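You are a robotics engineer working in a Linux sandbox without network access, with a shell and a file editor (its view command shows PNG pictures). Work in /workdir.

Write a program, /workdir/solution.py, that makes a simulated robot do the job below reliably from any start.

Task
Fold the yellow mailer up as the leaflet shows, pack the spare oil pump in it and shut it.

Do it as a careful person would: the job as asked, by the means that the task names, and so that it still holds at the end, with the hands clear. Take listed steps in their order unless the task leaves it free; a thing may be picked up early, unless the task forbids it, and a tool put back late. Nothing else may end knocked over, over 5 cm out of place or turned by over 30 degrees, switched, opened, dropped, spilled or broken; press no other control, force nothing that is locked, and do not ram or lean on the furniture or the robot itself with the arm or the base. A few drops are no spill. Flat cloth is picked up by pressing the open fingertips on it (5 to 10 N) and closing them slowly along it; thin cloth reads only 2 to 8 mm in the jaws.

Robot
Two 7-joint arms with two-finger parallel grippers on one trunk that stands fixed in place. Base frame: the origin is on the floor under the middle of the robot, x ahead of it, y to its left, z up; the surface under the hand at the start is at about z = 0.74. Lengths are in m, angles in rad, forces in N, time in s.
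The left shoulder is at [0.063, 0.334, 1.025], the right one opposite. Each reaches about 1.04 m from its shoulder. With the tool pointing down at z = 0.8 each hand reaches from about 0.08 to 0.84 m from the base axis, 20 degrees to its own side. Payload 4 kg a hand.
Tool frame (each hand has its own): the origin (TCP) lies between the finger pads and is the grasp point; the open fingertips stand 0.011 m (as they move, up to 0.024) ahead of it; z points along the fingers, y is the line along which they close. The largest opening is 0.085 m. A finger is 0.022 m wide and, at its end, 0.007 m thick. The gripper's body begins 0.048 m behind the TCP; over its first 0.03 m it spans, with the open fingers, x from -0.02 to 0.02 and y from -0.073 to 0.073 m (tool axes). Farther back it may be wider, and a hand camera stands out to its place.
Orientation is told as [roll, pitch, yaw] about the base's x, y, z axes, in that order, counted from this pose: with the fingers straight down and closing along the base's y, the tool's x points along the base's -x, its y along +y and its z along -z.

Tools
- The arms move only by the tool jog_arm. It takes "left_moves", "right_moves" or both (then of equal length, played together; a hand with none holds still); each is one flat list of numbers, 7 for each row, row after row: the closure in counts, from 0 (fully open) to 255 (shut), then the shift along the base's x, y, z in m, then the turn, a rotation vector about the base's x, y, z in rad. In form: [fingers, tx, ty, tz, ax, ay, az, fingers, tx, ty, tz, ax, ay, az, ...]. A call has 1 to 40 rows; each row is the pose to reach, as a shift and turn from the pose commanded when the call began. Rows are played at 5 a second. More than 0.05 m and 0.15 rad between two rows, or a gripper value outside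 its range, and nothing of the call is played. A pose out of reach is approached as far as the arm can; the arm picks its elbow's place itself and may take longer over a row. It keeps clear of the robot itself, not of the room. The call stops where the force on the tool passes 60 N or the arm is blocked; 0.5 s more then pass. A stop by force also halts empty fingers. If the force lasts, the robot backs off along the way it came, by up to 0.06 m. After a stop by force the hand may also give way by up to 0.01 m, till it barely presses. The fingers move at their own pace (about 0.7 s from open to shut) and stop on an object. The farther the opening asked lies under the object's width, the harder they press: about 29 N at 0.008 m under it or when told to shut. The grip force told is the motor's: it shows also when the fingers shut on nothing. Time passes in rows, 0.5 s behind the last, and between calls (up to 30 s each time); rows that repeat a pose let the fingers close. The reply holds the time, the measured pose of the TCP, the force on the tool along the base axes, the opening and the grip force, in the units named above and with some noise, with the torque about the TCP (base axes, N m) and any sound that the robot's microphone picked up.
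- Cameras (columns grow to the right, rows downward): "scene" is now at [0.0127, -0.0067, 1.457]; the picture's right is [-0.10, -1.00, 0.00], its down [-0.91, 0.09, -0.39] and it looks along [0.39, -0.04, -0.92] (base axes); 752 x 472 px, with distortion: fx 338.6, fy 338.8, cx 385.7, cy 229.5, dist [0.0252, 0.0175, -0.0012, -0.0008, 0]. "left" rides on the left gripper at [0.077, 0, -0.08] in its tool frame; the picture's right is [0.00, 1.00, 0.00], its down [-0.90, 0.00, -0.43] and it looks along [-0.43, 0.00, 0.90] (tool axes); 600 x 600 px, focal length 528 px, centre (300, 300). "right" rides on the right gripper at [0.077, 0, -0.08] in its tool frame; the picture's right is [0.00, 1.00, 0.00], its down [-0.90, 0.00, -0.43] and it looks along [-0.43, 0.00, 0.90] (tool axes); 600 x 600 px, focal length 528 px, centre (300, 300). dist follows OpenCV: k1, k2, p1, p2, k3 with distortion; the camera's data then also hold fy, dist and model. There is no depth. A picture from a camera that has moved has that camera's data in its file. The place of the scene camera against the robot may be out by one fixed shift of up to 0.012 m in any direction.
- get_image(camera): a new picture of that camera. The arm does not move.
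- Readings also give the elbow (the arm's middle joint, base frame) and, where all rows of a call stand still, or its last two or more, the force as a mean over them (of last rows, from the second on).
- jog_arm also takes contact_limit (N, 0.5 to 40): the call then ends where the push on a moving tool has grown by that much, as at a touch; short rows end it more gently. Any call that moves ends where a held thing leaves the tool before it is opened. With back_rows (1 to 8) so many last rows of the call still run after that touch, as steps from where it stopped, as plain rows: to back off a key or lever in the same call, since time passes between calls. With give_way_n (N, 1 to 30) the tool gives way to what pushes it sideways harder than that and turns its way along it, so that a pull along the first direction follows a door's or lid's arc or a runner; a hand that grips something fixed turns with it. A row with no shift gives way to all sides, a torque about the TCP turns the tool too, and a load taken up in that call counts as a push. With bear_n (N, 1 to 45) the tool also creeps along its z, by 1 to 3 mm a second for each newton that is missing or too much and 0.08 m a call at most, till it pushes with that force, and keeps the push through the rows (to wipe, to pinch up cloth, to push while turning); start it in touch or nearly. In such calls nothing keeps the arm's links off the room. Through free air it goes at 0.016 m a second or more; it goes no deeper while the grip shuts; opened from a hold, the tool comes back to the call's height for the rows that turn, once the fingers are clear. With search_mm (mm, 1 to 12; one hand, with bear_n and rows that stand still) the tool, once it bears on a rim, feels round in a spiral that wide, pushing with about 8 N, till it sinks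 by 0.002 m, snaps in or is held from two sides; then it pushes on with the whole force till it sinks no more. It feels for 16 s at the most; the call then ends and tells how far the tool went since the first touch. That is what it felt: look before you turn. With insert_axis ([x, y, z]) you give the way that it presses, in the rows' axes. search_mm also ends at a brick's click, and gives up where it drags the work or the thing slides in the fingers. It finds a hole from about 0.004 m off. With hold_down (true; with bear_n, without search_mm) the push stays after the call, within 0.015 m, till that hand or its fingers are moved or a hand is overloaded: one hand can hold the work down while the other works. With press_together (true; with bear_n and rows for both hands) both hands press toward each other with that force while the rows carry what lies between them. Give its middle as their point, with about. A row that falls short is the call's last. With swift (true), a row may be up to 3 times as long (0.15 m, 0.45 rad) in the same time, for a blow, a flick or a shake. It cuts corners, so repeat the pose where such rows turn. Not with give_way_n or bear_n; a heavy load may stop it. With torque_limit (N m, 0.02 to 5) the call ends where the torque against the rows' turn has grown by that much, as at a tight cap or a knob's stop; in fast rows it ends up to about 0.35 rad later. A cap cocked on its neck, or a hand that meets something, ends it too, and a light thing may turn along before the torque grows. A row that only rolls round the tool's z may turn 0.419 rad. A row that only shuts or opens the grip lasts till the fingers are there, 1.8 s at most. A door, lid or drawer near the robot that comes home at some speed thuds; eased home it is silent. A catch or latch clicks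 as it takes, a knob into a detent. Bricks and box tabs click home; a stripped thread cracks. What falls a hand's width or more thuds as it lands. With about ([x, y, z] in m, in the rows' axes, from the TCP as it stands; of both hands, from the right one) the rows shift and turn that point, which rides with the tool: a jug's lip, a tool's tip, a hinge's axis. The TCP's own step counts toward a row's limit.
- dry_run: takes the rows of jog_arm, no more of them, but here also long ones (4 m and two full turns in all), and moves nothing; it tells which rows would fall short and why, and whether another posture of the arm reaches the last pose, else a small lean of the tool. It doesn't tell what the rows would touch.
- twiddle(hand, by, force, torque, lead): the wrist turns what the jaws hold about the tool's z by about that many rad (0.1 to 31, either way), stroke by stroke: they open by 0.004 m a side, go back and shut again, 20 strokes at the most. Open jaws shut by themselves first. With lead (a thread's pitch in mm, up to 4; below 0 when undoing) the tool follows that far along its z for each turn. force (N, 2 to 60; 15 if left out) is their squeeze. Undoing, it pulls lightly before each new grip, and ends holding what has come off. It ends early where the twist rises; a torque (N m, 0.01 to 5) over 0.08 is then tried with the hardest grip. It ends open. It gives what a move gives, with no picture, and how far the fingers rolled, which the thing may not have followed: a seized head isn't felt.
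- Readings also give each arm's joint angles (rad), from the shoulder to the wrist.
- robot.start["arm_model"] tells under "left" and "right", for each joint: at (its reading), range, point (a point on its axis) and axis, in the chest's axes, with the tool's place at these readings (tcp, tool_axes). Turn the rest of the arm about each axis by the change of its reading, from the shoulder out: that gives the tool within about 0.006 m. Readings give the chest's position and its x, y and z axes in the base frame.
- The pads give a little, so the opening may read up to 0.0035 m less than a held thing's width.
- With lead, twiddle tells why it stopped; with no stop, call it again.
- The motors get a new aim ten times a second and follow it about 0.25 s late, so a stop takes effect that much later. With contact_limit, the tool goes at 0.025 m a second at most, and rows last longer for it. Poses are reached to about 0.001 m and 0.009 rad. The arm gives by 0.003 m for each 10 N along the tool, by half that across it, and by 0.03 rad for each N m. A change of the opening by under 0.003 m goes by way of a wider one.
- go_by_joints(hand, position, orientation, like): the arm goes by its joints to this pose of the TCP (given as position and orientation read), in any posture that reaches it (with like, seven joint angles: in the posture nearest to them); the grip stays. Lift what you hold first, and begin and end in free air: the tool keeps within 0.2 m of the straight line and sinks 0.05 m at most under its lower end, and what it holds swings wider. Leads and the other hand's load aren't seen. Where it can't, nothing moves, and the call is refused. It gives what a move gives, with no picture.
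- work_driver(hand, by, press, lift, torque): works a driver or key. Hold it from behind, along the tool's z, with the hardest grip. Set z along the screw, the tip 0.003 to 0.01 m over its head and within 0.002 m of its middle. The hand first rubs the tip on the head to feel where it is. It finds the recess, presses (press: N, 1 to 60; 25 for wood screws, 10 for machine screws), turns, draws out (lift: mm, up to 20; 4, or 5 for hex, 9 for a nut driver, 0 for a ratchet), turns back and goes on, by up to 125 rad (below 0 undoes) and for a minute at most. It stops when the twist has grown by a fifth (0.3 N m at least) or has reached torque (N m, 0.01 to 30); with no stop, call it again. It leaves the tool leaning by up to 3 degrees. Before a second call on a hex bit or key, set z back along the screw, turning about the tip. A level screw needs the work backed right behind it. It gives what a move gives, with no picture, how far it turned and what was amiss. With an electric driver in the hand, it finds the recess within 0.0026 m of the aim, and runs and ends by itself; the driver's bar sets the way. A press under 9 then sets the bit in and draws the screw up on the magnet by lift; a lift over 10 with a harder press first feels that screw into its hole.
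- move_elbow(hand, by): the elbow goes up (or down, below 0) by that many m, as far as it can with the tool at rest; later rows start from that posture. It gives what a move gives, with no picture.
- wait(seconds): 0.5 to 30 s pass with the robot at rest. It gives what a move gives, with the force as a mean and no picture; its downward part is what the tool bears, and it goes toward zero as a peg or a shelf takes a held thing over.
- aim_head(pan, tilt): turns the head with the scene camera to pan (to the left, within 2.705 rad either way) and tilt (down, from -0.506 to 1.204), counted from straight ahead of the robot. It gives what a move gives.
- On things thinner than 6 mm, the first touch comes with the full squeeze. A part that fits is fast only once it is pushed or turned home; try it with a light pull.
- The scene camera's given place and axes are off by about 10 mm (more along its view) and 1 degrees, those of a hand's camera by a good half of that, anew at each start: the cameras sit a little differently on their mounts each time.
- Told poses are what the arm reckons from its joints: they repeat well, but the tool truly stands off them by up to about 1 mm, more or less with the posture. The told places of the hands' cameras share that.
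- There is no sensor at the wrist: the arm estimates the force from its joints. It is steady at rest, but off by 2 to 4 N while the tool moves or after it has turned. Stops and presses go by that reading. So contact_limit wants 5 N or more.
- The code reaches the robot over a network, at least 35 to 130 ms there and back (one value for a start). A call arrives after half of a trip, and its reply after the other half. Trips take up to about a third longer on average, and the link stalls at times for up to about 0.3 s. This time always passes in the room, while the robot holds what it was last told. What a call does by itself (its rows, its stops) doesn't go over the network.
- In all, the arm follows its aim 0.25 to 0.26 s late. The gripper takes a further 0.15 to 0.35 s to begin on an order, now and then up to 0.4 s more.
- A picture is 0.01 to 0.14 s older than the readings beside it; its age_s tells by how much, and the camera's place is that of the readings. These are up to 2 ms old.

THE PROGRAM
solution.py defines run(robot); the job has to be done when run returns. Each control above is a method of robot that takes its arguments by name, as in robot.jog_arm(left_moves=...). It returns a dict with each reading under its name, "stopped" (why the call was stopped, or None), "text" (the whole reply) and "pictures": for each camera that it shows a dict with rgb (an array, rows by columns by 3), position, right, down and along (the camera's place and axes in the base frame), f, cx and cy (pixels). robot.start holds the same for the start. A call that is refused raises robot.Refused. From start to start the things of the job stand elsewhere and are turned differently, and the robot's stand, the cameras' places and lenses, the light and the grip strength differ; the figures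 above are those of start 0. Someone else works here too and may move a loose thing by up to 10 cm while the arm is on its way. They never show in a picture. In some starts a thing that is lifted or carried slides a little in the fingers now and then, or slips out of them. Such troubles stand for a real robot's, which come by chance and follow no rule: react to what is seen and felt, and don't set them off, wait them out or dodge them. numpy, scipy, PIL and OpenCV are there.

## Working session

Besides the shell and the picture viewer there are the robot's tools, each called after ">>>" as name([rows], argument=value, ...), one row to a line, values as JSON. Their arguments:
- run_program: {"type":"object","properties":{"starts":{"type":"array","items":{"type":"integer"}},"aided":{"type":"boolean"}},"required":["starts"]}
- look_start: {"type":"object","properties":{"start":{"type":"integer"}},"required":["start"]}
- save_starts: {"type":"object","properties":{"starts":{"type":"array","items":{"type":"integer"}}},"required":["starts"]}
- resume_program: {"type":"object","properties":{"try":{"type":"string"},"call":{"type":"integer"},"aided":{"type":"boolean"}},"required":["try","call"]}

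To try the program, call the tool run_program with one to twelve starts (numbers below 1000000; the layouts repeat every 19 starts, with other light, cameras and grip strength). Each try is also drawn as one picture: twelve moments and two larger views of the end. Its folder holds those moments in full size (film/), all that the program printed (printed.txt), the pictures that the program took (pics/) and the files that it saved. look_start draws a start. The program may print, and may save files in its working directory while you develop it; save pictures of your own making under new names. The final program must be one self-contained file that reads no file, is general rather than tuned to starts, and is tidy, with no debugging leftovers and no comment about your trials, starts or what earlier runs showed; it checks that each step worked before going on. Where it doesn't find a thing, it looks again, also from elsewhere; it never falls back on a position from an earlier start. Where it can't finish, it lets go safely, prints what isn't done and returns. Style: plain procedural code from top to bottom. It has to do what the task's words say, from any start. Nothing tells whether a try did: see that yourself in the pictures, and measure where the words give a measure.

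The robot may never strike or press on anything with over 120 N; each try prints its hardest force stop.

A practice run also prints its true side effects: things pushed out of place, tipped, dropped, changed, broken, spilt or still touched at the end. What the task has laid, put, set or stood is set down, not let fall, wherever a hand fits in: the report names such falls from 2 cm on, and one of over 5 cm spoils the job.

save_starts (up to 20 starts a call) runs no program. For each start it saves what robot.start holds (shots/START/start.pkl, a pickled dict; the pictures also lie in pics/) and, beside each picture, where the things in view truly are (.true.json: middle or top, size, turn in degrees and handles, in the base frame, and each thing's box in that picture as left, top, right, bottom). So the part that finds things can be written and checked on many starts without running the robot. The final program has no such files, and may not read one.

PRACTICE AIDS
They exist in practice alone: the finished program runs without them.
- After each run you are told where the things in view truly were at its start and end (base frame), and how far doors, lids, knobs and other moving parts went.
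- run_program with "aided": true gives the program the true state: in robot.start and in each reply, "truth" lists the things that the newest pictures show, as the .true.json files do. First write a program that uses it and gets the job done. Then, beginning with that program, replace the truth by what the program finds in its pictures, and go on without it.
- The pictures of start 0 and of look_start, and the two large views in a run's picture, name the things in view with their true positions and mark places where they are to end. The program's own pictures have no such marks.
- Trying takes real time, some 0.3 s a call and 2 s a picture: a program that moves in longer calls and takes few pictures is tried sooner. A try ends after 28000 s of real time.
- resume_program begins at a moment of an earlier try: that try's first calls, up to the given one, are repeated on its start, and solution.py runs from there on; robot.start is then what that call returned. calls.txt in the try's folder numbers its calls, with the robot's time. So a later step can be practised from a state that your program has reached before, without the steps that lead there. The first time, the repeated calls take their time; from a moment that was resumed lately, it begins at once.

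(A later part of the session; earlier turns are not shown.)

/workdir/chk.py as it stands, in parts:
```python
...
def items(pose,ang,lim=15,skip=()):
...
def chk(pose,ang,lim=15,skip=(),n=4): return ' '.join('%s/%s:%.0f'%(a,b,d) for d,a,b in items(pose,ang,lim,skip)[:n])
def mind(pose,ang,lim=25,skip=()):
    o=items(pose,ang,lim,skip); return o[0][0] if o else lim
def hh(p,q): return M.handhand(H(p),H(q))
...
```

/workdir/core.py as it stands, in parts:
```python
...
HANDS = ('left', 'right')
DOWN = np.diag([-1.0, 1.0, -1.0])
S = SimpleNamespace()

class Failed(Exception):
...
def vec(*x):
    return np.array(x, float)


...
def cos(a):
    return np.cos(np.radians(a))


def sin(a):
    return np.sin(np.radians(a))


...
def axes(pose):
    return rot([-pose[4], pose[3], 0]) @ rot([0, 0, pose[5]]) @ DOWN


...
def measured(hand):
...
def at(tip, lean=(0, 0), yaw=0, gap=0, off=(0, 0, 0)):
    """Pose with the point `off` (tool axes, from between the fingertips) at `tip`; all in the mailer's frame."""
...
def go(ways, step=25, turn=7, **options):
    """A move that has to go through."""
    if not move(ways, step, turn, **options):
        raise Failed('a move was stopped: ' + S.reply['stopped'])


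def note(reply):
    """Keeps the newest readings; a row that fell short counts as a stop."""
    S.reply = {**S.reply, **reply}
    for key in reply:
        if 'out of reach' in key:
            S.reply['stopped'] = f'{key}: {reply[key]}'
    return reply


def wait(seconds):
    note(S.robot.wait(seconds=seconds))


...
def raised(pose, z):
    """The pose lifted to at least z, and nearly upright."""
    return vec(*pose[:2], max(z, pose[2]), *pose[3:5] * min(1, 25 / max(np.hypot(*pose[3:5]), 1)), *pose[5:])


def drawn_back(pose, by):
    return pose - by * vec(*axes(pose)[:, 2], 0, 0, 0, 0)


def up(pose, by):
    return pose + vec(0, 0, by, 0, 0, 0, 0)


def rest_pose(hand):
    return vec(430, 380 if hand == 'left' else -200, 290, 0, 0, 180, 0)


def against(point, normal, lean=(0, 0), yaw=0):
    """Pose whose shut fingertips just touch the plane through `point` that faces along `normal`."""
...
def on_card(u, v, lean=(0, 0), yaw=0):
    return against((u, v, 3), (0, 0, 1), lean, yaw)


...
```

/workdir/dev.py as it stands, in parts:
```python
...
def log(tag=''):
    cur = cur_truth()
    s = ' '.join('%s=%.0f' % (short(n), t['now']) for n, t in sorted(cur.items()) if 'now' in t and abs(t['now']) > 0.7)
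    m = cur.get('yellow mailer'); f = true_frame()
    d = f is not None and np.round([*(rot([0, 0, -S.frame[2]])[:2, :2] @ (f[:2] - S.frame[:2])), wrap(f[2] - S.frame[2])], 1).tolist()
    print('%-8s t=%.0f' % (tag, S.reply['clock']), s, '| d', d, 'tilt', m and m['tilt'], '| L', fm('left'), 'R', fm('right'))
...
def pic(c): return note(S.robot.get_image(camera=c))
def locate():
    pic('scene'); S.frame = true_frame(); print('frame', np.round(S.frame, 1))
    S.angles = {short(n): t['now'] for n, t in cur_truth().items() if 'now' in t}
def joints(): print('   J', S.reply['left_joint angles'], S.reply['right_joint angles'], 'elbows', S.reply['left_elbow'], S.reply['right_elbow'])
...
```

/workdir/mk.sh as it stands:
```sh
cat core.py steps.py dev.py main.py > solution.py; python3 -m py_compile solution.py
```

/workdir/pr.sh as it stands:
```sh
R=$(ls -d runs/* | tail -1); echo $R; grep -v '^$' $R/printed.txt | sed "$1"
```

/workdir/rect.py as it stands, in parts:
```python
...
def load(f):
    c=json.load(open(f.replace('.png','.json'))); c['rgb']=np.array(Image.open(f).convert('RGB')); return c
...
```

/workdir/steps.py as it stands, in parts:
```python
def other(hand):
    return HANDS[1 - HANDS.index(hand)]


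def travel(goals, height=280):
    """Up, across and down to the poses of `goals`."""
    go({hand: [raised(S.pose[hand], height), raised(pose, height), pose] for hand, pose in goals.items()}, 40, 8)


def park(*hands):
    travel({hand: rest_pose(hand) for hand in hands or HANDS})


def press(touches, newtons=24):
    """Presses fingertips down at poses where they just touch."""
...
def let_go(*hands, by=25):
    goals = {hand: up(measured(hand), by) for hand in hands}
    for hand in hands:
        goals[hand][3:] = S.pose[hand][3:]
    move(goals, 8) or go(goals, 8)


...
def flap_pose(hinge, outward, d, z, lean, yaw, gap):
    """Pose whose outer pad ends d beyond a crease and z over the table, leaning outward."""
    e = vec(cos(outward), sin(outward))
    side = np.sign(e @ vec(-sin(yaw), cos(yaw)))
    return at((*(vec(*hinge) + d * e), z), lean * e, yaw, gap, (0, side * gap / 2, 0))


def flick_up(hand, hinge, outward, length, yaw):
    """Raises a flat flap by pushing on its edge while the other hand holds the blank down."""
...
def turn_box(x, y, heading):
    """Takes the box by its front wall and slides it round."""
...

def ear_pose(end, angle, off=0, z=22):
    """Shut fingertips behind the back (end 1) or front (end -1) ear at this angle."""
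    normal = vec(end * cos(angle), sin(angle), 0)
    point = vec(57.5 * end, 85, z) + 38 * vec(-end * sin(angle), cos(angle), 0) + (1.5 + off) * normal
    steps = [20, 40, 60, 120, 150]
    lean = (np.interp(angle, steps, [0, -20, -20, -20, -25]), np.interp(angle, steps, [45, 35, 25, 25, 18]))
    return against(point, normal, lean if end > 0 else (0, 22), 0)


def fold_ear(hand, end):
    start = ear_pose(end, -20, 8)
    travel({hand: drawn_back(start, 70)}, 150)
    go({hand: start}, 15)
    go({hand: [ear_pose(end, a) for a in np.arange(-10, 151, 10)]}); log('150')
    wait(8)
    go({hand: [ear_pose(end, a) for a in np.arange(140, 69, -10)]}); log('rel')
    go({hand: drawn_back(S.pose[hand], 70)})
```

```bash
cd /workdir && cat > t1.py <<'E'
from chk import *
exec(open('steps.py').read())
ang=dict(fw=87,bw=88,tf=14,lfe=-13,lbe=-13,rfe=89,rbe=89)
def ep(end,angle,lean,rho,z,yaw=0):
    normal = vec(end * cos(angle), sin(angle), 0)
    point = vec(57.5 * end, 85, z) + rho * vec(-end * sin(angle), cos(angle), 0) + 1.5 * normal
    return against(point,normal,lean,yaw)
W=[]
for rho in (28,38):
  for z in (22,28):
    for lean in itertools.product((-25,-15),(18,25,32)):
        a=dict(ang,lbe=150); p=ep(1,150,lean,rho,z); W.append((mind(p,a,25,('lbe',)),rho,z,lean,p))
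hold=on_card(-5,-22,(-8,-12),0)
for w in W: print(round(w[0]),w[1:4],hh(w[4],hold))
for u,v,lu,lv,yaw in itertools.product((-15,0),(-20,-30),(-5,-12),(-8,-15),(0,-25,25)):
    h=on_card(u,v,(lu,lv),yaw); d=mind(h,ang)
    if d>3: print((u,v,lu,lv,yaw),chk(h,ang,n=2),hh(h,ep(1,150,(-15,25),28,28)),hh(h,ep(-1,150,(0,22),28,28)))
E
python3 t1.py
```

```text
12 (28, 22, (-25, 18)) (12, 'link-')
11 (28, 22, (-25, 25)) (24, 'link-')
11 (28, 22, (-25, 32)) (35, 'link-')
0 (28, 22, (-15, 18)) (16, 'link-')
-1 (28, 22, (-15, 25)) (28, 'link-')
0 (28, 22, (-15, 32)) (39, 'link-')
12 (28, 28, (-25, 18)) (14, 'link-')
11 (28, 28, (-25, 25)) (25, 'link-')
11 (28, 28, (-25, 32)) (36, 'link-')
1 (28, 28, (-15, 18)) (19, 'link-')
0 (28, 28, (-15, 25)) (29, 'link-')
0 (28, 28, (-15, 32)) (40, 'link-')
17 (38, 22, (-25, 18)) (4, 'link-')
16 (38, 22, (-25, 25)) (15, 'link-')
15 (38, 22, (-25, 32)) (27, 'link-')
5 (38, 22, (-15, 18)) (8, 'link-')
4 (38, 22, (-15, 25)) (19, 'link-')
3 (38, 22, (-15, 32)) (30, 'link-')
17 (38, 28, (-25, 18)) (7, 'link-')
16 (38, 28, (-25, 25)) (17, 'link-')
16 (38, 28, (-25, 32)) (28, 'link-')
6 (38, 28, (-15, 18)) (11, 'link-')
4 (38, 28, (-15, 25)) (21, 'link-')
4 (38, 28, (-15, 32)) (31, 'link-')
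(-15, -20, -5, -8, 0) link-/rfe:13 (23, 'link+') (22, 'link+')
(-15, -20, -5, -8, -25) link-/fw:5 link-/rfe:13 (24, 'link+') (22, 'link+')
(-15, -20, -5, -8, 25) link+/fw:8 (37, 'link+') (22, 'link+')
(-15, -20, -5, -15, 0) link-/rfe:3 (32, 'link+') (31, 'link+')
(-15, -20, -5, -15, 25) link-/rfe:8 link+/fw:9 (42, 'link+') (31, 'link+')
(-15, -20, -12, -8, 0) link-/rfe:11 link-/fw:12 (26, 'link+') (21, 'link+')
(-15, -30, -5, -8, 0) link-/rfe:6 (33, 'link+') (31, 'link+')
(-15, -30, -5, -8, -25) link-/fw:5 link-/rfe:7 (33, 'link+') (31, 'link+')
(-15, -30, -5, -8, 25) link+/fw:8 link-/rfe:9 (43, 'link+') (32, 'link+')
(-15, -30, -12, -8, 0) link-/rfe:4 link-/fw:12 (35, 'link+') (31, 'link+')
(0, -20, -5, -8, 0) conn/lid:14 (22, 'link+') (22, 'link+')
(0, -20, -5, -8, -25) conn/lid:13 (23, 'link+') (28, 'link+')
(0, -20, -5, -8, 25) conn/lid:13 (27, 'link+') (22, 'link+')
(0, -20, -5, -15, 0) link-/rfe:7 link-/rbe:13 (32, 'link+') (31, 'link+')
(0, -20, -5, -15, -25) link-/rfe:7 conn/lid:12 (32, 'link+') (35, 'link+')
(0, -20, -5, -15, 25) link-/rfe:13 conn/lid:13 (34, 'link+') (31, 'link+')
(0, -20, -12, -8, 0) link-/rfe:11 (22, 'link+') (22, 'link+')
(0, -20, -12, -8, -25) link-/fw:9 link-/rfe:13 (22, 'link+') (22, 'link+')
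(0, -20, -12, -8, 25) link+/fw:14 (34, 'link+') (23, 'link+')
(0, -20, -12, -15, -25) link-/rfe:4 link-/fw:6 (32, 'link+') (31, 'link+')
(0, -20, -12, -15, 25) link-/rfe:10 (40, 'link+') (31, 'link+')
(0, -30, -5, -8, 0) link-/rfe:9 conn/lid:14 (32, 'link+') (31, 'link+')
(0, -30, -5, -8, -25) link-/rfe:11 conn/lid:13 (32, 'link+') (36, 'link+')
(0, -30, -5, -8, 25) conn/lid:13 link-/rfe:13 (35, 'link+') (31, 'link+')
(0, -30, -5, -15, 25) link-/rfe:6 link-/rbe:10 (43, 'link+') (40, 'link+')
(0, -30, -12, -8, 0) link-/rfe:5 (32, 'link+') (31, 'link+')
(0, -30, -12, -8, -25) link-/rfe:7 link-/fw:9 (32, 'link+') (32, 'link+')
(0, -30, -12, -8, 25) link-/rfe:11 link+/fw:14 (41, 'link+') (32, 'link+')
(0, -30, -12, -15, 25) link-/rfe:4 link-/rbe:13 (48, 'link+') (41, 'link+')
```

```bash
cd /workdir && python3 - <<'E'
s=open('steps.py').read()
s=s.replace("def ear_pose(end, angle, off=0, z=22):","def ear_pose(end, angle, off=0):")
s=s.replace("vec(57.5 * end, 85, z) + 38 *","vec(57.5 * end, 85, 24) + 35 *")
s=s.replace("[45, 35, 25, 25, 18]","[45, 35, 25, 25, 30]").replace("else (0, 22), 0)","else (0, 25), 0)")
s+='''

def fold_ears(hand):
    holder = other(hand)
    S.mirror = 1 if hand == 'right' else -1
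    locate()
    hold = on_card(-6, -20, (-6, -8), 0)
    travel({holder: up(hold, 40)}, 240)
    press({holder: hold}, 24); joints()
    locate()
    for end in (1, -1):
        fold_ear(hand, end); joints(); log('ear')
    let_go(holder)
    park()
'''
s=s.replace("travel({hand: drawn_back(start, 70)}, 150)","travel({hand: drawn_back(start, 70)}, 130)")
open('steps.py','w').write(s)
E
cat > main.py <<'E'
def main():
    turn_box(450,130,180); park(); locate(); log('turned')
    fold_ears('right')
    fold_ears('left')
    locate(); log('end')
E
sh mk.sh
```

```text
(no output)
```

>>> resume_program(try="runs/023_start0", call=74, aided=true)

```text
start 0: the program ran to its end; ended at 263 s after 31 calls; force stops 0; side effects: none; picture: runs/024_start0/film.png
truly, at the start (base frame, m): yellow mailer middle [0.459, 0.181, 0.741], turned -92.0 degrees; spare oil pump middle [0.448, -0.183, 0.757], turned 137.0 degrees; yellow mailer inside top [0.463, 0.181, 0.743], turned -92.0 degrees; yellow mailer left inner wall middle [0.466, 0.358, 0.741], turned to 0.0 degrees (shut 90.0, open 0.0); yellow mailer left wall top middle [0.465, 0.328, 0.741], turned to 0.0 degrees (shut 90.0, open 0.0); yellow mailer left outer wall middle [0.464, 0.297, 0.741], turned to -0.0 degrees (shut 90.0, open 0.0); yellow mailer right inner wall middle [0.451, 0.004, 0.741], turned to 0.0 degrees (shut 90.0, open 0.0); yellow mailer left back ear middle [0.546, 0.287, 0.741], turned to 0.0 degrees (shut 90.0, open 0.0); yellow mailer right wall top middle [0.452, 0.035, 0.741], turned to 0.0 degrees (shut 90.0, open 0.0); yellow mailer left front ear middle [0.381, 0.295, 0.741], turned to -0.0 degrees (shut 90.0, open 0.0); yellow mailer left lid wing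 middle [0.63, 0.271, 0.741], turned to 0.0 degrees (shut 90.0, open 0.0); yellow mailer right back ear middle [0.537, 0.068, 0.741], turned to 0.0 degrees (shut 90.0, open 0.0); yellow mailer right outer wall middle [0.454, 0.065, 0.741], turned to -0.0 degrees (shut 90.0, open 0.0); yellow mailer back wall middle [0.543, 0.178, 0.741], turned to -0.0 degrees (shut 90.0, open 0.0); yellow mailer right lid wing middle [0.622, 0.077, 0.741], turned to 0.0 degrees (shut 90.0, open 0.0); yellow mailer front wall middle [0.375, 0.185, 0.741], turned to 0.0 degrees (shut 90.0, open 0.0)
truly, at the end (base frame, m): yellow mailer middle [0.451, 0.129, 0.741], turned 90.0 degrees; spare oil pump middle [0.448, -0.183, 0.757], turned 137.0 degrees; yellow mailer inside top [0.447, 0.129, 0.743], turned 90.0 degrees; yellow mailer tuck flap middle [0.366, 0.129, 0.927], turned to 13.7 degrees (shut 90.0, open 0.0); yellow mailer left lid wing middle [0.374, 0.032, 0.851], turned to 0.1 degrees (shut 90.0, open 0.0); yellow mailer lid middle [0.374, 0.129, 0.85], turned to 0.8 degrees (shut 90.0, open 0.0); yellow mailer left front ear middle [0.487, 0.043, 0.771], turned to 86.1 degrees (shut 90.0, open 0.0); yellow mailer left back ear middle [0.414, 0.043, 0.772], turned to 85.8 degrees (shut 90.0, open 0.0); yellow mailer right lid wing middle [0.374, 0.226, 0.851], turned to 0.4 degrees (shut 90.0, open 0.0); yellow mailer front wall middle [0.512, 0.129, 0.768], turned to 80.8 degrees (shut 90.0, open 0.0); yellow mailer back wall middle [0.389, 0.129, 0.769], turned to 78.9 degrees (shut 90.0, open 0.0); yellow mailer left outer wall middle [0.451, 0.013, 0.742], turned to 0.0 degrees (shut 90.0, open 0.0); yellow mailer left wall top middle [0.451, -0.018, 0.742], turned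 to 0.3 degrees (shut 90.0, open 0.0); yellow mailer left inner wall middle [0.451, -0.048, 0.742], turned to -0.0 degrees (shut 90.0, open 0.0); yellow mailer right inner wall middle [0.451, 0.306, 0.742], turned to 0.5 degrees (shut 90.0, open 0.0); yellow mailer right back ear middle [0.384, 0.238, 0.766], turned to -12.8 degrees (shut 90.0, open 0.0)
truly, parts that move: yellow mailer left inner wall turns from 90 (shut) to 0 (open) degrees: 0 at the start, 0 to 0 on the way, -0 at the end; yellow mailer left wall top turns from 90 (shut) to 0 (open) degrees: 0 at the start, 0 to 0.3 on the way, 0.3 at the end; yellow mailer left outer wall turns from 90 (shut) to 0 (open) degrees: -0 at the start, -0 to 0.5 on the way, 0 at the end; yellow mailer right inner wall turns from 90 (shut) to 0 (open) degrees: 0 at the start, 0 to 0.8 on the way, 0.5 at the end; yellow mailer left back ear turns from 90 (shut) to 0 (open) degrees: 0 at the start, -28 to 145.7 on the way, 85.8 at the end; yellow mailer right wall top turns from 90 (shut) to 0 (open) degrees: 0 at the start, -0.8 to 0.1 on the way, -0.6 at the end; yellow mailer left front ear turns from 90 (shut) to 0 (open) degrees: -0 at the start, -27.9 to 146.2 on the way, 86.1 at the end; yellow mailer left lid wing turns from 90 (shut) to 0 (open) degrees: 0 at the start, 0 to 0.1 on the way, 0.1 at the end
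```

```bash
cd /workdir && sh pr.sh '' | cut -c1-260
```

```text
runs/024_start0
frame [457.3 136.2  61. ]
gap 0.0029
   J [0.312, 0.19, 0.548, 1.726, -0.105, 1.255, 0.262] [0.581, 1.232, -0.789, 0.777, 0.714, 1.365, 0.456] elbows [0.1409, 0.3099, 1.4369] [0.3941, -0.119, 1.1689]
frame [450. 129. 180.]
turned   t=207 lbe=-13 lfe=-13 lid=1 rbe=-13 rfe=-13 tf=14 | d [0.0, 0.0, 0.0] tilt 0 | L [1, -5, 3] R [4, -2, -3]
frame [450. 129. 180.]
   J [0.471, 0.742, 0.257, 1.85, -0.539, 0.702, 0.157] [-0.534, 0.738, -1.613, 1.63, 0.74, 1.555, -1.11] elbows [0.3169, 0.2051, 1.3341] [0.2931, -0.482, 1.341]
frame [449.8 129.  180. ]
150      t=224 bw=81 fw=87 lbe=146 lfe=-13 lid=1 rbe=-13 rfe=-13 | d [-1.5, -0.0, 0.2] tilt 0 | L [4, -6, 26] R [3, -3, -2]
rel      t=234 bw=79 fw=87 lbe=86 lfe=-13 lid=1 rbe=-13 rfe=-13 | d [-1.5, -0.0, 0.2] tilt 0 | L [5, -6, 26] R [4, -2, -2]
   J [0.471, 0.742, 0.255, 1.85, -0.539, 0.698, 0.157] [0.522, 0.796, 0.283, 1.545, 2.363, -1.197, -3.004] elbows [0.317, 0.206, 1.334] [0.3242, -0.184, 1.3179]
ear      t=236 bw=79 fw=87 lbe=86 lfe=-13 lid=1 rbe=-13 rfe=-13 | d [-1.5, -0.0, 0.2] tilt 0 | L [4, -6, 26] R [3, -3, -3]
150      t=243 bw=79 fw=83 lbe=86 lfe=146 lid=1 rbe=-13 rfe=-13 | d [-1.3, -0.0, 0.0] tilt 0 | L [4, -6, 26] R [5, -2, -1]
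rel      t=254 bw=79 fw=81 lbe=86 lfe=86 lid=1 rbe=-13 rfe=-13 | d [-1.5, -0.0, -0.2] tilt 0 | L [4, -5, 26] R [2, -3, -3]
   J [0.469, 0.742, 0.255, 1.85, -0.539, 0.698, 0.157] [0.702, 0.654, 0.44, 1.796, 2.168, -0.838, -2.786] elbows [0.317, 0.206, 1.334] [0.261, -0.1679, 1.3569]
ear      t=255 bw=79 fw=81 lbe=86 lfe=86 lid=1 rbe=-13 rfe=-13 | d [-1.8, -0.0, -0.2] tilt 0 | L [4, -5, 26] R [3, -2, -5]
frame [451. 129. 180.]
   TEXT [('right hand out of reach, approached as far as the arm can', 'row 8 (row 8: joint 6, 7 at its end (1 is at the shoulder); short by 0.031 m and 0.017 rad)')]
~~~~~~^^^^^^^^
  File "solution.py", line 370, in fold_ears
    travel({holder: up(hold, 40)}, 240)
    ~~~~~~^^^^^^^^^^^^^^^^^^^^^^^^^^^^^
  File "solution.py", line 172, in travel
    go({hand: [raised(S.pose[hand], height), raised(pose, height), pose] for hand, pose in goals.items()}, 40, 8)
    ~~^^^^^^^^^^^^^^^^^^^^^^^^^^^^^^^^^^^^^^^^^^^^^^^^^^^^^^^^^^^^^^^^^^^^^^^^^^^^^^^^^^^^^^^^^^^^^^^^^^^^^^^^^^^
  File "solution.py", line 108, in go
    raise Failed('a move was stopped: ' + S.reply['stopped'])
<run_path>.Failed: a move was stopped: right hand out of reach, approached as far as the arm can: row 8 (row 8: joint 6, 7 at its end (1 is at the shoulder); short by 0.031 m and 0.017 rad)
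   J [0.318, 0.188, 0.555, 1.726, -0.106, 1.26, 0.255] [1.276, 1.169, 1.874, 1.269, 1.785, -2.051, -3.065] elbows [0.14, 0.31, 1.4371] [0.186, 0.0389, 1.183]
exc      t=262 bw=79 fw=81 lbe=86 lfe=86 lid=1 rbe=-13 tf=14 | d [0.2, 0.0, 0.0] tilt 0 | L [-1, -4, 4] R [4, -2, -2]
```

```bash
cd /workdir && python3 -c "
import pickle
s=pickle.load(open('shots/0/start.pkl','rb'))
for h in ('left','right'):
    m=s['arm_model'][h]
    for k,v in (m.items() if isinstance(m,dict) else enumerate(m)):
        if isinstance(v,list) and isinstance(v[0],dict):
            for j in v: print(j)
        else: print(k,v)
import glob
for i in range(19):
    s=pickle.load(open(f'shots/{i}/start.pkl','rb')); print(i,s['left_joint angles'],s['right_joint angles'])
"; cat runs/024_start0/calls.txt | sed -n '75,110p' | tr '\n' ';'
```

```text
at [0.59865, 0.49201, 1.09624, 1.51355, -0.44017, 1.40307, -2.61939]
range [[-3.05433, 3.05433], [-2.19911, 2.19911], [-3.05433, 3.05433], [0.03491, 2.53073], [-3.05433, 3.05433], [-2.04204, 2.04204], [-3.05433, 3.05433]]
point [[0.06, 0.33, -0.1284], [0.063, 0.3344, 0.0], [0.1487, 0.2837, 0.1854], [0.2333, 0.2225, 0.3682], [0.414, 0.3198, 0.3311], [0.5046, 0.3717, 0.3136], [0.505, 0.3717, 0.1462]]
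axis [[0.0, 0.0, -1.0], [0.5636, 0.8261, 0.0], [0.3902, -0.2662, 0.8814], [-0.3902, 0.8193, 0.4202], [0.8549, 0.4918, -0.1651], [-0.4986, 0.8668, -0.0001], [0.0018, 0.0009, -1.0]]
slides [False, False, False, False, False, False, False]
tcp [0.5052, 0.3718, 0.0041]
tool_axes [[-1.0, 0.0002, -0.0018], [0.0002, 1.0, 0.0009], [0.0018, 0.0009, -1.0]]
at [-0.09093, 0.59795, -0.77423, 1.40394, 0.42202, 1.30655, 2.43945]
range [[-3.05433, 3.05433], [-2.19911, 2.19911], [-3.05433, 3.05433], [0.03491, 2.53073], [-3.05433, 3.05433], [-2.04204, 2.04204], [-3.05433, 3.05433]]
point [[0.06, -0.33, -0.1284], [0.0595, -0.3354, 0.0], [0.1769, -0.3525, 0.1739], [0.2916, -0.3583, 0.3503], [0.4417, -0.2231, 0.2987], [0.5196, -0.1568, 0.2712], [0.5199, -0.1567, 0.1037]]
axis [[0.0, 0.0, 1.0], [0.0908, 0.9959, 0.0], [-0.5606, 0.0511, -0.8265], [-0.5106, 0.7644, 0.3936], [-0.736, -0.6253, 0.2595], [-0.6479, 0.7617, -0.0022], [-0.0028, 0.0006, 1.0]]
slides [False, False, False, False, False, False, False]
tcp [0.5203, -0.1568, -0.0383]
tool_axes [[-1.0, -0.0027, -0.0028], [-0.0027, 1.0, -0.0006], [0.0028, -0.0006, -1.0]]
0 [0.599, 0.492, 1.096, 1.513, -0.44, 1.403, -2.62] [-0.091, 0.599, -0.775, 1.403, 0.422, 1.307, 2.44]
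1 [0.717, 0.525, 1.363, 1.651, -0.522, 1.398, -2.426] [0.806, 0.34, 0.012, 1.325, -0.005, 1.477, 2.346]
2 [0.316, 0.518, 0.813, 1.435, -0.379, 1.349, -2.627] [0.504, 0.408, -0.129, 1.309, 0.049, 1.428, 2.51]
3 [-0.648, 0.436, -1.152, 1.489, 0.4, 1.473, 2.634] [-0.154, 0.543, -0.787, 1.4, 0.384, 1.354, 2.498]
4 [2.414, -0.782, 1.417, 1.506, 0.782, 1.726, 2.234] [0.155, 0.403, -0.565, 1.41, 0.215, 1.391, 2.419]
5 [0.504, 0.515, 0.812, 1.527, -0.384, 1.265, -2.784] [-0.248, 0.578, -0.873, 1.515, 0.456, 1.264, 2.457]
6 [-0.951, 0.588, -1.593, 1.578, 0.59, 1.576, 2.499] [0.668, 0.311, -0.099, 1.564, 0.031, 1.269, 2.368]
7 [-0.515, 0.681, -1.0, 1.443, 0.576, 1.33, 2.621] [0.283, 0.387, -0.407, 1.332, 0.15, 1.454, 2.463]
8 [-0.543, 0.504, -1.056, 1.625, 0.456, 1.283, 2.552] [0.389, 0.501, -0.37, 1.415, 0.185, 1.258, 2.367]
9 [0.607, 0.468, 1.168, 1.634, -0.442, 1.335, -2.515] [0.185, 0.628, -0.518, 1.239, 0.304, 1.349, 2.456]
10 [0.642, 0.504, 1.304, 1.51, -0.487, 1.497, -2.477] [0.318, 0.202, 0.962, 1.876, -0.182, 1.157, -2.435]
11 [0.518, 0.534, 0.967, 1.405, -0.438, 1.426, -2.698] [0.15, 0.648, -0.574, 1.278, 0.347, 1.312, 2.423]
12 [0.25, 0.419, -0.468, 1.4, 0.19, 1.367, 2.423] [0.489, 0.471, 0.916, 1.648, -0.394, 1.22, -2.628]
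13 [0.169, 0.489, 0.689, 1.323, -0.305, 1.435, -2.639] [0.436, 0.442, -0.248, 1.388, 0.108, 1.326, 2.454]
14 [0.01, 0.321, 0.614, 1.496, -0.183, 1.388, -2.525] [0.831, 0.38, 0.003, 1.292, 0.0, 1.468, 2.314]
15 [2.318, -0.789, 1.384, 1.602, 0.78, 1.682, 2.241] [0.136, 0.569, -0.522, 1.218, 0.274, 1.422, 2.512]
16 [0.11, 0.288, 0.552, 1.445, -0.152, 1.449, -2.698] [0.782, 0.18, 1.407, 1.454, -0.18, 1.655, -2.534]
17 [0.311, 0.415, 0.609, 1.513, -0.244, 1.29, -2.815] [0.26, 0.386, -0.414, 1.4, 0.154, 1.389, 2.468]
18 [-0.461, 0.483, -1.025, 1.475, 0.41, 1.412, 2.562] [-0.421, 0.574, -1.047, 1.553, 0.51, 1.311, 2.45]
75 181.3 s get_image;76 184.4 s jog_arm;77 185.8 s jog_arm;78 187.7 s jog_arm;79 196.3 s jog_arm;80 197.3 s jog_arm;81 198.5 s jog_arm;82 199.9 s jog_arm;83 207.1 s jog_arm;84 207.2 s get_image;85 207.3 s get_image;86 210.3 s jog_arm;87 211.7 s jog_arm;88 213.5 s jog_arm;89 213.6 s get_image;90 216.5 s jog_arm;91 218.2 s jog_arm;92 223.5 s jog_arm;93 232.1 s wait;94 234.3 s jog_arm;95 235.7 s jog_arm;96 237.3 s jog_arm;97 238.9 s jog_arm;98 242.9 s jog_arm;99 251.5 s wait;100 253.7 s jog_arm;101 254.9 s jog_arm;102 256.5 s jog_arm;103 259.8 s jog_arm;104 259.9 s get_image;105 262.5 s jog_arm;
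```

```bash
cd /workdir && python3 - <<'E'
s=open('core.py').read()
s=s.replace('''def note(reply):''','''def swing(hand, pose):
    """To a pose in free air by the joints, ending with the elbow up and the wrist unwound."""
    turn = Rotation.from_matrix(axes(pose) @ DOWN).as_euler('xyz')
    place = (pose[:3] + vec(0, 0, S.table)) / 1000
    note(S.robot.go_by_joints(hand=hand, position=place.tolist(), orientation=turn.tolist(), like=POSTURE))
    if S.reply['stopped']:
        S.pose[hand] = vec(*measured(hand)[:6], S.pose[hand][6])
        raise Failed('a move was stopped: ' + S.reply['stopped'])
    S.pose[hand] = vec(*pose[:6], S.pose[hand][6])


def note(reply):''')
s=s.replace("S = SimpleNamespace()","POSTURE = [0.3, 0.5, 0.0, 1.5, 0.0, 1.1, 0.0]\nS = SimpleNamespace()")
open('core.py','w').write(s)
s=open('steps.py').read()
s=s.replace("vec(57.5 * end, 85, 24) + 35 *","vec(57.5 * end, 85, np.interp(angle, [30, 150], [20, 11])) + 35 *")
open('steps.py','w').write(s)
E
cat > main.py <<'E'
def main():
    for h in HANDS:
        t=S.reply['clock']; swing(h, rest_pose(h)); print(S.reply['clock']-t); joints()
    print(S.reply['text'][:1500])
    hand='left'; holder='right'; S.mirror=-1
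    locate()
    hold = on_card(-6, -20, (-6, -8), 0)
    t=S.reply['clock']; swing(holder, raised(hold,260)); print(S.reply['clock']-t); joints()
    go({holder: up(hold,40)},40)
    press({holder: hold}, 24); joints()
    locate()
    for end in (1,-1):
        start = ear_pose(end, -20, 8)
        if end==1:
            t=S.reply['clock']; swing(hand, drawn_back(start,200)); print(S.reply['clock']-t); joints()
        else: travel({hand: drawn_back(start, 70)}, 130)
        go({hand: start}, 15); joints()
        for a in np.arange(0,151,30):
            go({hand: [ear_pose(end, b) for b in (a-20,a-10,a) if b>-15]}); log(str(a))
        joints()
        wait(8); log('w')
        for a in (120,90,70):
            go({hand: [ear_pose(end, b) for b in (a+20,a+10,a) if b<=140 and (a>70 or b<90)]}); log(str(a))
        go({hand: drawn_back(S.pose[hand], 70)}); joints()
    let_go(holder); go({h: raised(S.pose[h],260) for h in HANDS},40)
    for h in HANDS: swing(h, rest_pose(h))
    locate(); log('end')
E
sh mk.sh
cat > t1.py <<'E'
from chk import *
exec(open('steps.py').read())
hold=on_card(-6, -20, (-6, -8), 0)
ang=dict(fw=87,bw=88,tf=14,lfe=-13,lbe=-13,rfe=89,rbe=89)
print('hold',chk(hold,ang))
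for end,n in ((1,'lbe'),(-1,'lfe')):
    for a in (-20,0,20,40,60,90,120,150):
        ang[n]=max(a,-13); p=ear_pose(end,a,8*(a==-20)); print(end,a,chk(p,ang,15,(n,)),hh(p,hold))
    ang[n]=89
E
python3 t1.py
```

```text
hold link-/rfe:13
1 -20 link+/lbe:8 link-/lbe:10 link-/llw:12 (120, 'link-')
1 0 link+/lbe:10 link-/lbe:10 link-/llw:10 (117, 'link-')
1 20 link-/llw:13 link-/lbe:13 (115, 'link-')
1 40 link-/lbe:11 (88, 'link-')
1 60 link-/lbe:13 (64, 'link-')
1 90  (45, 'link-')
1 120  (26, 'link-')
1 150 cam/lfe:7 pad+/bw:14 pad-/bw:15 (16, 'link-')
-1 -20 link+/lfe:11 link-/lfe:11 (78, 'link-')
-1 0 link-/lfe:10 link+/lfe:11 (79, 'link-')
-1 20 link-/lfe:12 link+/lfe:13 (78, 'link-')
-1 40 link-/lfe:14 (74, 'link-')
-1 60  (68, 'link-')
-1 90 link-/lfe:10 pad-/lbe:14 (49, 'link-')
-1 120 link-/lfe:7 pad+/lbe:12 pad-/lbe:12 link-/lbe:13 (32, 'link-')
-1 150 link-/lfe:3 link+/lfe:9 link+/fw:10 link-/fw:11 (15, 'link-')
```

```bash
cd /workdir && sed -i 's/else (0, 25), 0)/else (np.interp(angle, [60, 150], [0, 10]), 27), 0)/; s/\[0, -20, -20, -20, -25\]/[0, -20, -20, -20, -22]/' steps.py && sh mk.sh && python3 t1.py | sed -n '9p;15,17p'
```

```text
1 150 cam/lfe:11 pad+/bw:14 conn/llw:14 pad-/bw:15 (17, 'link-')
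-1 90 link-/lfe:12 pad-/lbe:14 (52, 'link-')
-1 120 link-/lbe:9 link-/lfe:10 pad-/lbe:10 pad+/lbe:11 (34, 'link-')
-1 150 link+/lbe:10 link-/lfe:10 conn/llw:11 link-/lbe:13 (17, 'link-')
```

>>> resume_program(try="runs/024_start0", call=103, aided=true)

```text
start 0: the program ran to its end; ended at 347 s after 40 calls; force stops 0; side effects: none; picture: runs/025_start0/film.png
truly, at the start (base frame, m): yellow mailer middle [0.459, 0.181, 0.741], turned -92.0 degrees; spare oil pump middle [0.448, -0.183, 0.757], turned 137.0 degrees; yellow mailer inside top [0.463, 0.181, 0.743], turned -92.0 degrees; yellow mailer left inner wall middle [0.466, 0.358, 0.741], turned to 0.0 degrees (shut 90.0, open 0.0); yellow mailer left wall top middle [0.465, 0.328, 0.741], turned to 0.0 degrees (shut 90.0, open 0.0); yellow mailer left outer wall middle [0.464, 0.297, 0.741], turned to -0.0 degrees (shut 90.0, open 0.0); yellow mailer right inner wall middle [0.451, 0.004, 0.741], turned to 0.0 degrees (shut 90.0, open 0.0); yellow mailer left back ear middle [0.546, 0.287, 0.741], turned to 0.0 degrees (shut 90.0, open 0.0); yellow mailer right wall top middle [0.452, 0.035, 0.741], turned to 0.0 degrees (shut 90.0, open 0.0); yellow mailer left front ear middle [0.381, 0.295, 0.741], turned to -0.0 degrees (shut 90.0, open 0.0); yellow mailer left lid wing middle [0.63, 0.271, 0.741], turned to 0.0 degrees (shut 90.0, open 0.0); yellow mailer right back ear middle [0.537, 0.068, 0.741], turned to 0.0 degrees (shut 90.0, open 0.0); yellow mailer right outer wall middle [0.454, 0.065, 0.741], turned to -0.0 degrees (shut 90.0, open 0.0); yellow mailer back wall middle [0.543, 0.178, 0.741], turned to -0.0 degrees (shut 90.0, open 0.0); yellow mailer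 right lid wing middle [0.622, 0.077, 0.741], turned to 0.0 degrees (shut 90.0, open 0.0); yellow mailer front wall middle [0.375, 0.185, 0.741], turned to 0.0 degrees (shut 90.0, open 0.0)
truly, at the end (base frame, m): yellow mailer middle [0.452, 0.131, 0.741], turned 90.0 degrees; spare oil pump middle [0.448, -0.183, 0.757], turned 137.0 degrees; yellow mailer right lid wing middle [0.38, 0.227, 0.852], turned to 0.4 degrees (shut 90.0, open 0.0); yellow mailer tuck flap middle [0.376, 0.13, 0.929], turned to 13.6 degrees (shut 90.0, open 0.0); yellow mailer right inner wall middle [0.451, 0.308, 0.742], turned to 0.5 degrees (shut 90.0, open 0.0); yellow mailer left lid wing middle [0.381, 0.033, 0.852], turned to 0.1 degrees (shut 90.0, open 0.0); yellow mailer right wall top middle [0.451, 0.277, 0.742], turned to -0.6 degrees (shut 90.0, open 0.0); yellow mailer right back ear middle [0.416, 0.216, 0.771], turned to 89.2 degrees (shut 90.0, open 0.0); yellow mailer lid middle [0.381, 0.13, 0.85], turned to 0.8 degrees (shut 90.0, open 0.0); yellow mailer right front ear middle [0.487, 0.217, 0.771], turned to 86.0 degrees (shut 90.0, open 0.0); yellow mailer right outer wall middle [0.452, 0.247, 0.742], turned to 0.1 degrees (shut 90.0, open 0.0); yellow mailer left inner wall middle [0.452, -0.047, 0.742], turned to -0.0 degrees (shut 90.0, open 0.0); yellow mailer left wall top middle [0.452, -0.016, 0.742], turned to 0.3 degrees (shut 90.0, open 0.0); yellow mailer left outer wall middle [0.452, 0.015, 0.742], turned to 0.0 degrees (shut 90.0, open 0.0); yellow mailer left front ear middle [0.488, 0.044, 0.771], turned to 86.0 degrees (shut 90.0, open 0.0); yellow mailer back wall middle [0.392, 0.13, 0.769], turned to 81.9 degrees (shut 90.0, open 0.0)
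truly, parts that move: yellow mailer left inner wall turns from 90 (shut) to 0 (open) degrees: 0 at the start, 0 to 0 on the way, -0 at the end; yellow mailer left wall top turns from 90 (shut) to 0 (open) degrees: 0 at the start, 0 to 0.3 on the way, 0.3 at the end; yellow mailer left outer wall turns from 90 (shut) to 0 (open) degrees: -0 at the start, -0 to 0.1 on the way, 0 at the end; yellow mailer right inner wall turns from 90 (shut) to 0 (open) degrees: 0 at the start, 0 to 0.6 on the way, 0.5 at the end; yellow mailer left back ear turns from 90 (shut) to 0 (open) degrees: 0 at the start, -12.9 to 145.7 on the way, 85.8 at the end; yellow mailer right wall top turns from 90 (shut) to 0 (open) degrees: 0 at the start, -0.6 to 0 on the way, -0.6 at the end; yellow mailer left front ear turns from 90 (shut) to 0 (open) degrees: -0 at the start, -13.2 to 146.2 on the way, 86 at the end; yellow mailer left lid wing turns from 90 (shut) to 0 (open) degrees: 0 at the start, 0 to 0.1 on the way, 0.1 at the end
```

```bash
cd /workdir && sh pr.sh 's/lbe=86 lfe=86 lid=1//; s/tilt 0//' | cut -c1-200
```

```text
runs/025_start0
1.8999999999999773
   J [-0.009, 0.18, 0.155, 1.714, -0.03, 1.255, 0.173] [1.304, 0.559, 1.536, 1.682, 2.583, -1.461, -2.848] elbows [0.1359, 0.336, 1.4393] [0.1311, -0.1131, 1.378]
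12.699999999999989
   J [-0.009, 0.18, 0.157, 1.714, -0.03, 1.255, 0.175] [0.44, 0.223, 0.131, 1.658, -0.03, 1.265, -0.304] elbows [0.1359, 0.336, 1.4393] [0.1468, -0.2947, 1.435]
clock: 274.4
left_position: [0.4301, 0.3801, 1.0302]
left_orientation: [0.002, -0.003, 3.14]
left_wrist_force: [-0.8, 2.6, 3.2]
left_torque: [-0.45, -0.18, 0.15]
left_finger_gap: 0.0
left_grip_force: 23.4
left_joint angles: [-0.009, 0.18, 0.157, 1.714, -0.03, 1.255, 0.175]
left_elbow: [0.1359, 0.336, 1.4393]
right_position: [0.4303, -0.1993, 1.0302]
right_orientation: [0.002, -0.002, 3.141]
right_wrist_force: [-3.2, 1.9, -3.5]
right_torque: [-0.82, -0.45, -0.08]
right_finger_gap: 0.0
right_grip_force: 23.3
right_joint angles: [0.44, 0.223, 0.131, 1.658, -0.03, 1.265, -0.304]
right_elbow: [0.1468, -0.2947, 1.435]
chest position: [-0.0001, 0.0001, 1.0249]
chest axes: [[1.0, 0.0, 0.0], [0.0, 1.0, 0.0], [0.0, 0.0, 1.0]]
head pan, tilt: [0.152, 1.052]
frame [451.  129.2 180. ]
2.8000000000000114
   J [-0.009, 0.18, 0.157, 1.714, -0.03, 1.255, 0.175] [0.89, 0.71, 0.337, 1.007, -0.391, 1.464, -0.588] elbows [0.1359, 0.336, 1.4393] [0.2382, -0.1191, 1.343]
   J [-0.009, 0.18, 0.157, 1.714, -0.03, 1.255, 0.175] [0.873, 0.949, 0.26, 1.328, -0.489, 0.918, -0.417] elbows [0.1359, 0.336, 1.4393] [0.2851, -0.0709, 1.269]
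frame [451.2 130.  180. ]
3.599999999999966
   J [-0.74, 0.55, 0.035, 1.918, -0.565, 1.332, 1.107] [0.873, 0.949, 0.26, 1.328, -0.489, 0.916, -0.417] elbows [0.2188, 0.482, 1.3831] [0.2851, -0.0709, 1.269]
   J [-0.583, 0.843, -0.173, 2.229, -0.953, 0.716, 1.377] [0.873, 0.949, 0.258, 1.328, -0.489, 0.916, -0.415] elbows [0.3182, 0.5069, 1.306] [0.2851, -0.0709, 1.269]
0        t=291 bw=83 fw=81 lfe=86 lid=1 rbe=4 rfe=-13 | d [-0.2, -0.0, 0.2]  | L [-1, -6, 5] R [10, 5, 21]
30       t=293 bw=92 fw=81 lfe=86 lid=1 rbe=27 rfe=-13 | d [-0.5, -0.2, 0.2]  | L [0, -6, 6] R [11, 4, 20]
60       t=295 bw=92 fw=81 lfe=86 lid=1 rbe=58 rfe=-13 | d [-0.7, -0.2, 0.1]  | L [0, -4, 4] R [11, 3, 20]
90       t=297 bw=92 fw=81 lfe=86 lid=1 rbe=88 rfe=-13 | d [-0.7, -0.2, 0.0]  | L [0, -3, 4] R [10, 3, 20]
120      t=298 bw=92 fw=81 lfe=86 lid=1 rbe=119 rfe=-13 | d [-0.7, -0.2, 0.0]  | L [0, -4, 4] R [11, 3, 20]
150      t=299 bw=85 fw=81 lfe=86 lid=1 rbe=151 rfe=-13 | d [-0.7, -0.2, 0.0]  | L [-2, -4, 5] R [11, 3, 19]
   J [-0.023, 0.885, 0.04, 1.74, -0.597, 1.056, 0.499] [0.873, 0.949, 0.258, 1.328, -0.489, 0.915, -0.415] elbows [0.386, 0.342, 1.291] [0.2851, -0.0709, 1.269]
w        t=308 bw=85 fw=81 lfe=86 lid=1 rbe=151 rfe=-13 | d [-0.7, -0.7, 0.0]  | L [-1, -4, 5] R [10, 3, 19]
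120      t=309 bw=82 fw=81 lfe=86 lid=1 rbe=117 rfe=-13 | d [-0.7, -0.7, 0.0]  | L [0, -4, 5] R [11, 2, 20]
90       t=310 bw=82 fw=81 lfe=86 lid=1 rbe=89 rfe=-13 | d [-0.7, -0.7, 0.0]  | L [-1, -4, 3] R [10, 2, 20]
70       t=311 bw=82 fw=81 lfe=86 lid=1 rbe=89 rfe=-13 | d [-1.0, -0.7, 0.0]  | L [-1, -5, 3] R [10, 2, 20]
   J [-0.082, 0.756, 0.122, 1.646, -0.464, 1.232, 0.456] [0.873, 0.949, 0.258, 1.328, -0.489, 0.915, -0.415] elbows [0.348, 0.3589, 1.33] [0.2851, -0.0709, 1.269]
   J [-0.113, 0.812, 0.026, 1.721, -0.696, 0.81, 0.675] [0.873, 0.949, 0.258, 1.328, -0.489, 0.913, -0.415] elbows [0.363, 0.3699, 1.3139] [0.2851, -0.0709, 1.269]
0        t=317 bw=82 fw=87 lfe=86 lid=1 rbe=89 rfe=3 | d [-1.0, -0.8, 0.1]  | L [0, -4, 5] R [9, 2, 21]
30       t=319 bw=82 fw=92 lfe=86 lid=1 rbe=89 rfe=28 | d [-1.0, -0.8, 0.1]  | L [-1, -6, 5] R [9, 2, 21]
60       t=320 bw=82 fw=92 lfe=86 lid=1 rbe=89 rfe=58 | d [-1.0, -1.0, 0.1]  | L [-1, -5, 4] R [8, 2, 21]
90       t=322 bw=82 fw=91 lfe=86 lid=1 rbe=89 rfe=90 | d [-1.2, -1.0, 0.2]  | L [0, -5, 2] R [8, 2, 21]
120      t=323 bw=82 fw=90 lfe=86 lid=1 rbe=89 rfe=118 | d [-1.2, -1.0, 0.2]  | L [0, -6, 6] R [8, 2, 21]
150      t=324 bw=82 fw=82 lfe=86 lid=1 rbe=89 rfe=147 | d [-1.2, -1.0, 0.2]  | L [0, -4, 5] R [7, 2, 20]
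   J [-0.278, 0.745, -0.337, 2.135, -1.108, 0.279, 1.115] [0.873, 0.949, 0.258, 1.328, -0.489, 0.913, -0.415] elbows [0.331, 0.413, 1.3361] [0.2851, -0.0709, 1.269]
w        t=333 bw=82 fw=82 lfe=86 lid=1 rbe=89 rfe=146 | d [-1.2, -1.0, 0.2]  | L [0, -5, 4] R [7, 2, 20]
120      t=334 bw=82 fw=82 lfe=86 lid=1 rbe=89 rfe=116 | d [-1.2, -1.0, 0.2]  | L [1, -5, 4] R [7, 1, 21]
90       t=335 bw=82 fw=82 lfe=86 lid=1 rbe=89 rfe=89 | d [-1.2, -1.0, 0.2]  | L [-1, -5, 3] R [7, 1, 22]
70       t=336 bw=82 fw=82 lfe=86 lid=1 rbe=89 rfe=86 | d [-1.5, -1.0, 0.2]  | L [-1, -4, 3] R [7, 2, 21]
   J [-0.204, 0.604, 0.024, 1.918, -0.674, 0.834, 0.742] [0.873, 0.949, 0.258, 1.328, -0.489, 0.911, -0.415] elbows [0.2931, 0.384, 1.3709] [0.2851, -0.0709, 1.269]
frame [452.  130.8 180.1]
end      t=347 lfe=86 lid=1 rbe=89 rfe=86 tf=14 | d [0.0, 0.0, 0.0]  | L [1, -3, 4] R [5, -3, -4]
```

```bash
cd /workdir && cat >> steps.py <<'E'


def leading(v, z, lean, gap):
    """Pose with the inner finger's outer edge at (v, z), over the middle of a side wall."""
    return at((-4, v, z), (-4, lean), 0, gap, (0, -gap / 2 - 6.5, 0))
E
cat > t1.py <<'E'
from chk import *
exec(open('steps.py').read())
base=dict(fw=84,bw=86,tf=14,lfe=88,lbe=88,rfe=90,rbe=90,row=90,rwt=90,riw=90)
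P=[((198,8,25,0),(0,16)),((185,30,25,0),(12,20)),((165,58,25,0),(28,26)),((140,76,25,30),(45,34)),((110,78,25,50),(65,40)),((75,78,25,65),(90,35)),((55,70,25,65),(88,65)),((40,59,20,65),(85,95)),((40,45,15,55),(88,110)),((43,28,8,42),(90,135)),((60,25,0,25),(90,155)),((74,25,0,8),(90,180))]
for hold in (on_card(-6,-20,(-6,-8),0),on_card(-6,-30,(-6,-3),0),on_card(-6,-10,(-6,-16),0),on_card(-4,-15,(-8,-16),25)):
  print('hold',chk(hold,base))
  for p,(o,c) in P:
    ang=dict(base,low=o,lwt=c/2,liw=c/2); q=leading(*p)
    print(p,chk(q,ang,12,('liw',),3),'|',hh(q,hold)[0],chk(hold,ang,20,n=9).count('liw') and [round(d) for d,a,b in items(hold,ang,20) if b=='liw'][0])
E
python3 t1.py
```

```text
hold link-/rwt:8 link-/riw:8 link-/row:12 link-/rfe:12
(198, 8, 25, 0)  | 154 0
(185, 30, 25, 0)  | 144 0
(165, 58, 25, 0)  | 132 0
(140, 76, 25, 30)  | 108 0
(110, 78, 25, 50)  | 78 0
(75, 78, 25, 65) pad-/lwt:12 | 44 0
(55, 70, 25, 65)  | 29 12
(40, 59, 20, 65)  | 9 0
(40, 45, 15, 55) pad+/low:8 pad+/lfe:11 pad+/lbe:11 | 2 0
(43, 28, 8, 42) pad+/low:1 pad+/lfe:3 pad+/lbe:3 | 1 0
(60, 25, 0, 25) pad+/low:1 pad+/lwt:2 pad+/lbe:3 | 0 0
(74, 25, 0, 8) pad+/low:-1 pad+/lwt:-1 pad+/lbe:0 | 2 0
hold link-/riw:7 link-/rwt:7 link-/row:12 link-/rfe:12
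(198, 8, 25, 0)  | 157 0
(185, 30, 25, 0)  | 147 0
(165, 58, 25, 0)  | 136 0
(140, 76, 25, 30)  | 110 0
(110, 78, 25, 50)  | 79 0
(75, 78, 25, 65) pad-/lwt:12 | 45 0
(55, 70, 25, 65)  | 29 11
(40, 59, 20, 65)  | 15 0
(40, 45, 15, 55) pad+/low:8 pad+/lfe:11 pad+/lbe:11 | 2 0
(43, 28, 8, 42) pad+/low:1 pad+/lfe:3 pad+/lbe:3 | 1 0
(60, 25, 0, 25) pad+/low:1 pad+/lwt:2 pad+/lbe:3 | 1 0
(74, 25, 0, 8) pad+/low:-1 pad+/lwt:-1 pad+/lbe:0 | 7 0
hold link-/riw:3 link-/rwt:3 link-/row:6 link-/rfe:7
(198, 8, 25, 0)  | 157 0
(185, 30, 25, 0)  | 146 0
(165, 58, 25, 0)  | 134 0
(140, 76, 25, 30)  | 113 0
(110, 78, 25, 50)  | 83 0
(75, 78, 25, 65) pad-/lwt:12 | 50 0
(55, 70, 25, 65)  | 30 17
(40, 59, 20, 65)  | 8 0
(40, 45, 15, 55) pad+/low:8 pad+/lfe:11 pad+/lbe:11 | 6 0
(43, 28, 8, 42) pad+/low:1 pad+/lfe:3 pad+/lbe:3 | 1 0
(60, 25, 0, 25) pad+/low:1 pad+/lwt:2 pad+/lbe:3 | 1 0
(74, 25, 0, 8) pad+/low:-1 pad+/lwt:-1 pad+/lbe:0 | 1 0
hold link-/rwt:1 link-/riw:1 link-/row:4 link-/rfe:11
(198, 8, 25, 0)  | 162 0
(185, 30, 25, 0)  | 151 0
(165, 58, 25, 0)  | 138 0
(140, 76, 25, 30)  | 117 0
(110, 78, 25, 50)  | 88 0
(75, 78, 25, 65) pad-/lwt:12 | 55 0
(55, 70, 25, 65)  | 35 0
(40, 59, 20, 65)  | 13 0
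(40, 45, 15, 55) pad+/low:8 pad+/lfe:11 pad+/lbe:11 | 10 0
(43, 28, 8, 42) pad+/low:1 pad+/lfe:3 pad+/lbe:3 | 2 0
(60, 25, 0, 25) pad+/low:1 pad+/lwt:2 pad+/lbe:3 | 1 0
(74, 25, 0, 8) pad+/low:-1 pad+/lwt:-1 pad+/lbe:0 | 5 0
```

```bash
cd /workdir && python3 - <<'E'
s=open('steps.py').read()
s=s[:s.index('def fold_ears(hand):')]
s+='''def hold_base(holder):
    locate()
    hold = on_card(-6, -20, (-6, -8), 0)
    swing(holder, raised(hold, 260))
    go({holder: up(hold, 40)}, 40)
    press({holder: hold}, 26)
    locate()


def home():
    go({hand: raised(S.pose[hand], 260) for hand in HANDS}, 40)
    for hand in HANDS:
        swing(hand, rest_pose(hand))


def leading(v, z, lean, gap):
    """Pose with the inner finger's outer edge at (v, z), over the middle of a side wall."""
    return at((-4, v, z), (-4, lean), 0, gap, (0, -gap / 2 - 6.5, 0))


def fold_side(hand):
    holder = other(hand)
    S.mirror = 1 if hand == 'right' else -1
    hold_base(holder)
    crease = (0, 150), 90
    swing(hand, flap_pose(*crease, 60, 200, 6, 0, 52))
    go({hand: flap_pose(*crease, 60, 40, 6, 0, 52)}, 40)
    flick_up(hand, *crease, 54, 0)
    pic(hand)
    go({hand: [flap_pose(*crease, 70, 45, 15, 0, 52), leading(215, 40, 25, 0), leading(212, 7, 25, 0)]}, 10); log('low')
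    for p in ((198, 9, 25, 0), (185, 30, 25, 0), (165, 58, 25, 0), (140, 76, 25, 30), (110, 78, 25, 50), (75, 78, 25, 65), (56, 69, 25, 55), (48, 62, 25, 43)):
        go({hand: leading(*p)}, 6); log(str(p[:2]))
    pic('scene'); pic(hand); pic(holder)
    let_go(holder); go({holder: up(S.pose[holder], 200) + vec(0, 60 * S.mirror, 0, 0, 0, 0, 0)}, 40); log('free')
    for p in ((42, 45, 17, 44), (44, 30, 8, 40), (59, 25, 0, 24), (70, 25, 0, 13), (73.5, 25, 0, 9)):
        go({hand: leading(*p)}, 4, 4, hold=1); log(str(p[:2]))
    go({hand: vec(*S.pose[hand][:6], 0)}, hold=3); log('shut'); print(S.reply[hand + '_finger_gap'])
    pic(hand)
    go({hand: vec(*S.pose[hand][:6], 30)}, hold=3); log('open')
    go({hand: up(S.pose[hand], 80)}); log('up')
'''
open('steps.py','w').write(s)
s=open('dev.py').read()
s=s.replace("for n, t in sorted(cur.items()) if 'now' in t and abs(t['now']) > 0.7)","for n, t in sorted(cur.items()) if 'now' in t and abs(t['now'] - LAST.get(n, 0)) > 0.7)\n    LAST.update({n: t['now'] for n, t in cur.items() if 'now' in t and abs(t['now'] - LAST.get(n, 0)) > 0.7})")
s=s.replace("TR = {}","TR = {}; LAST = {}")
open('dev.py','w').write(s)
E
cat > main.py <<'E'
def main():
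    fold_side('right')
    home(); locate(); log('end')
E
sh mk.sh; tail -2 runs/025_start0/calls.txt
```

```text
142 347.1 s go_by_joints
143 347.2 s get_image
```

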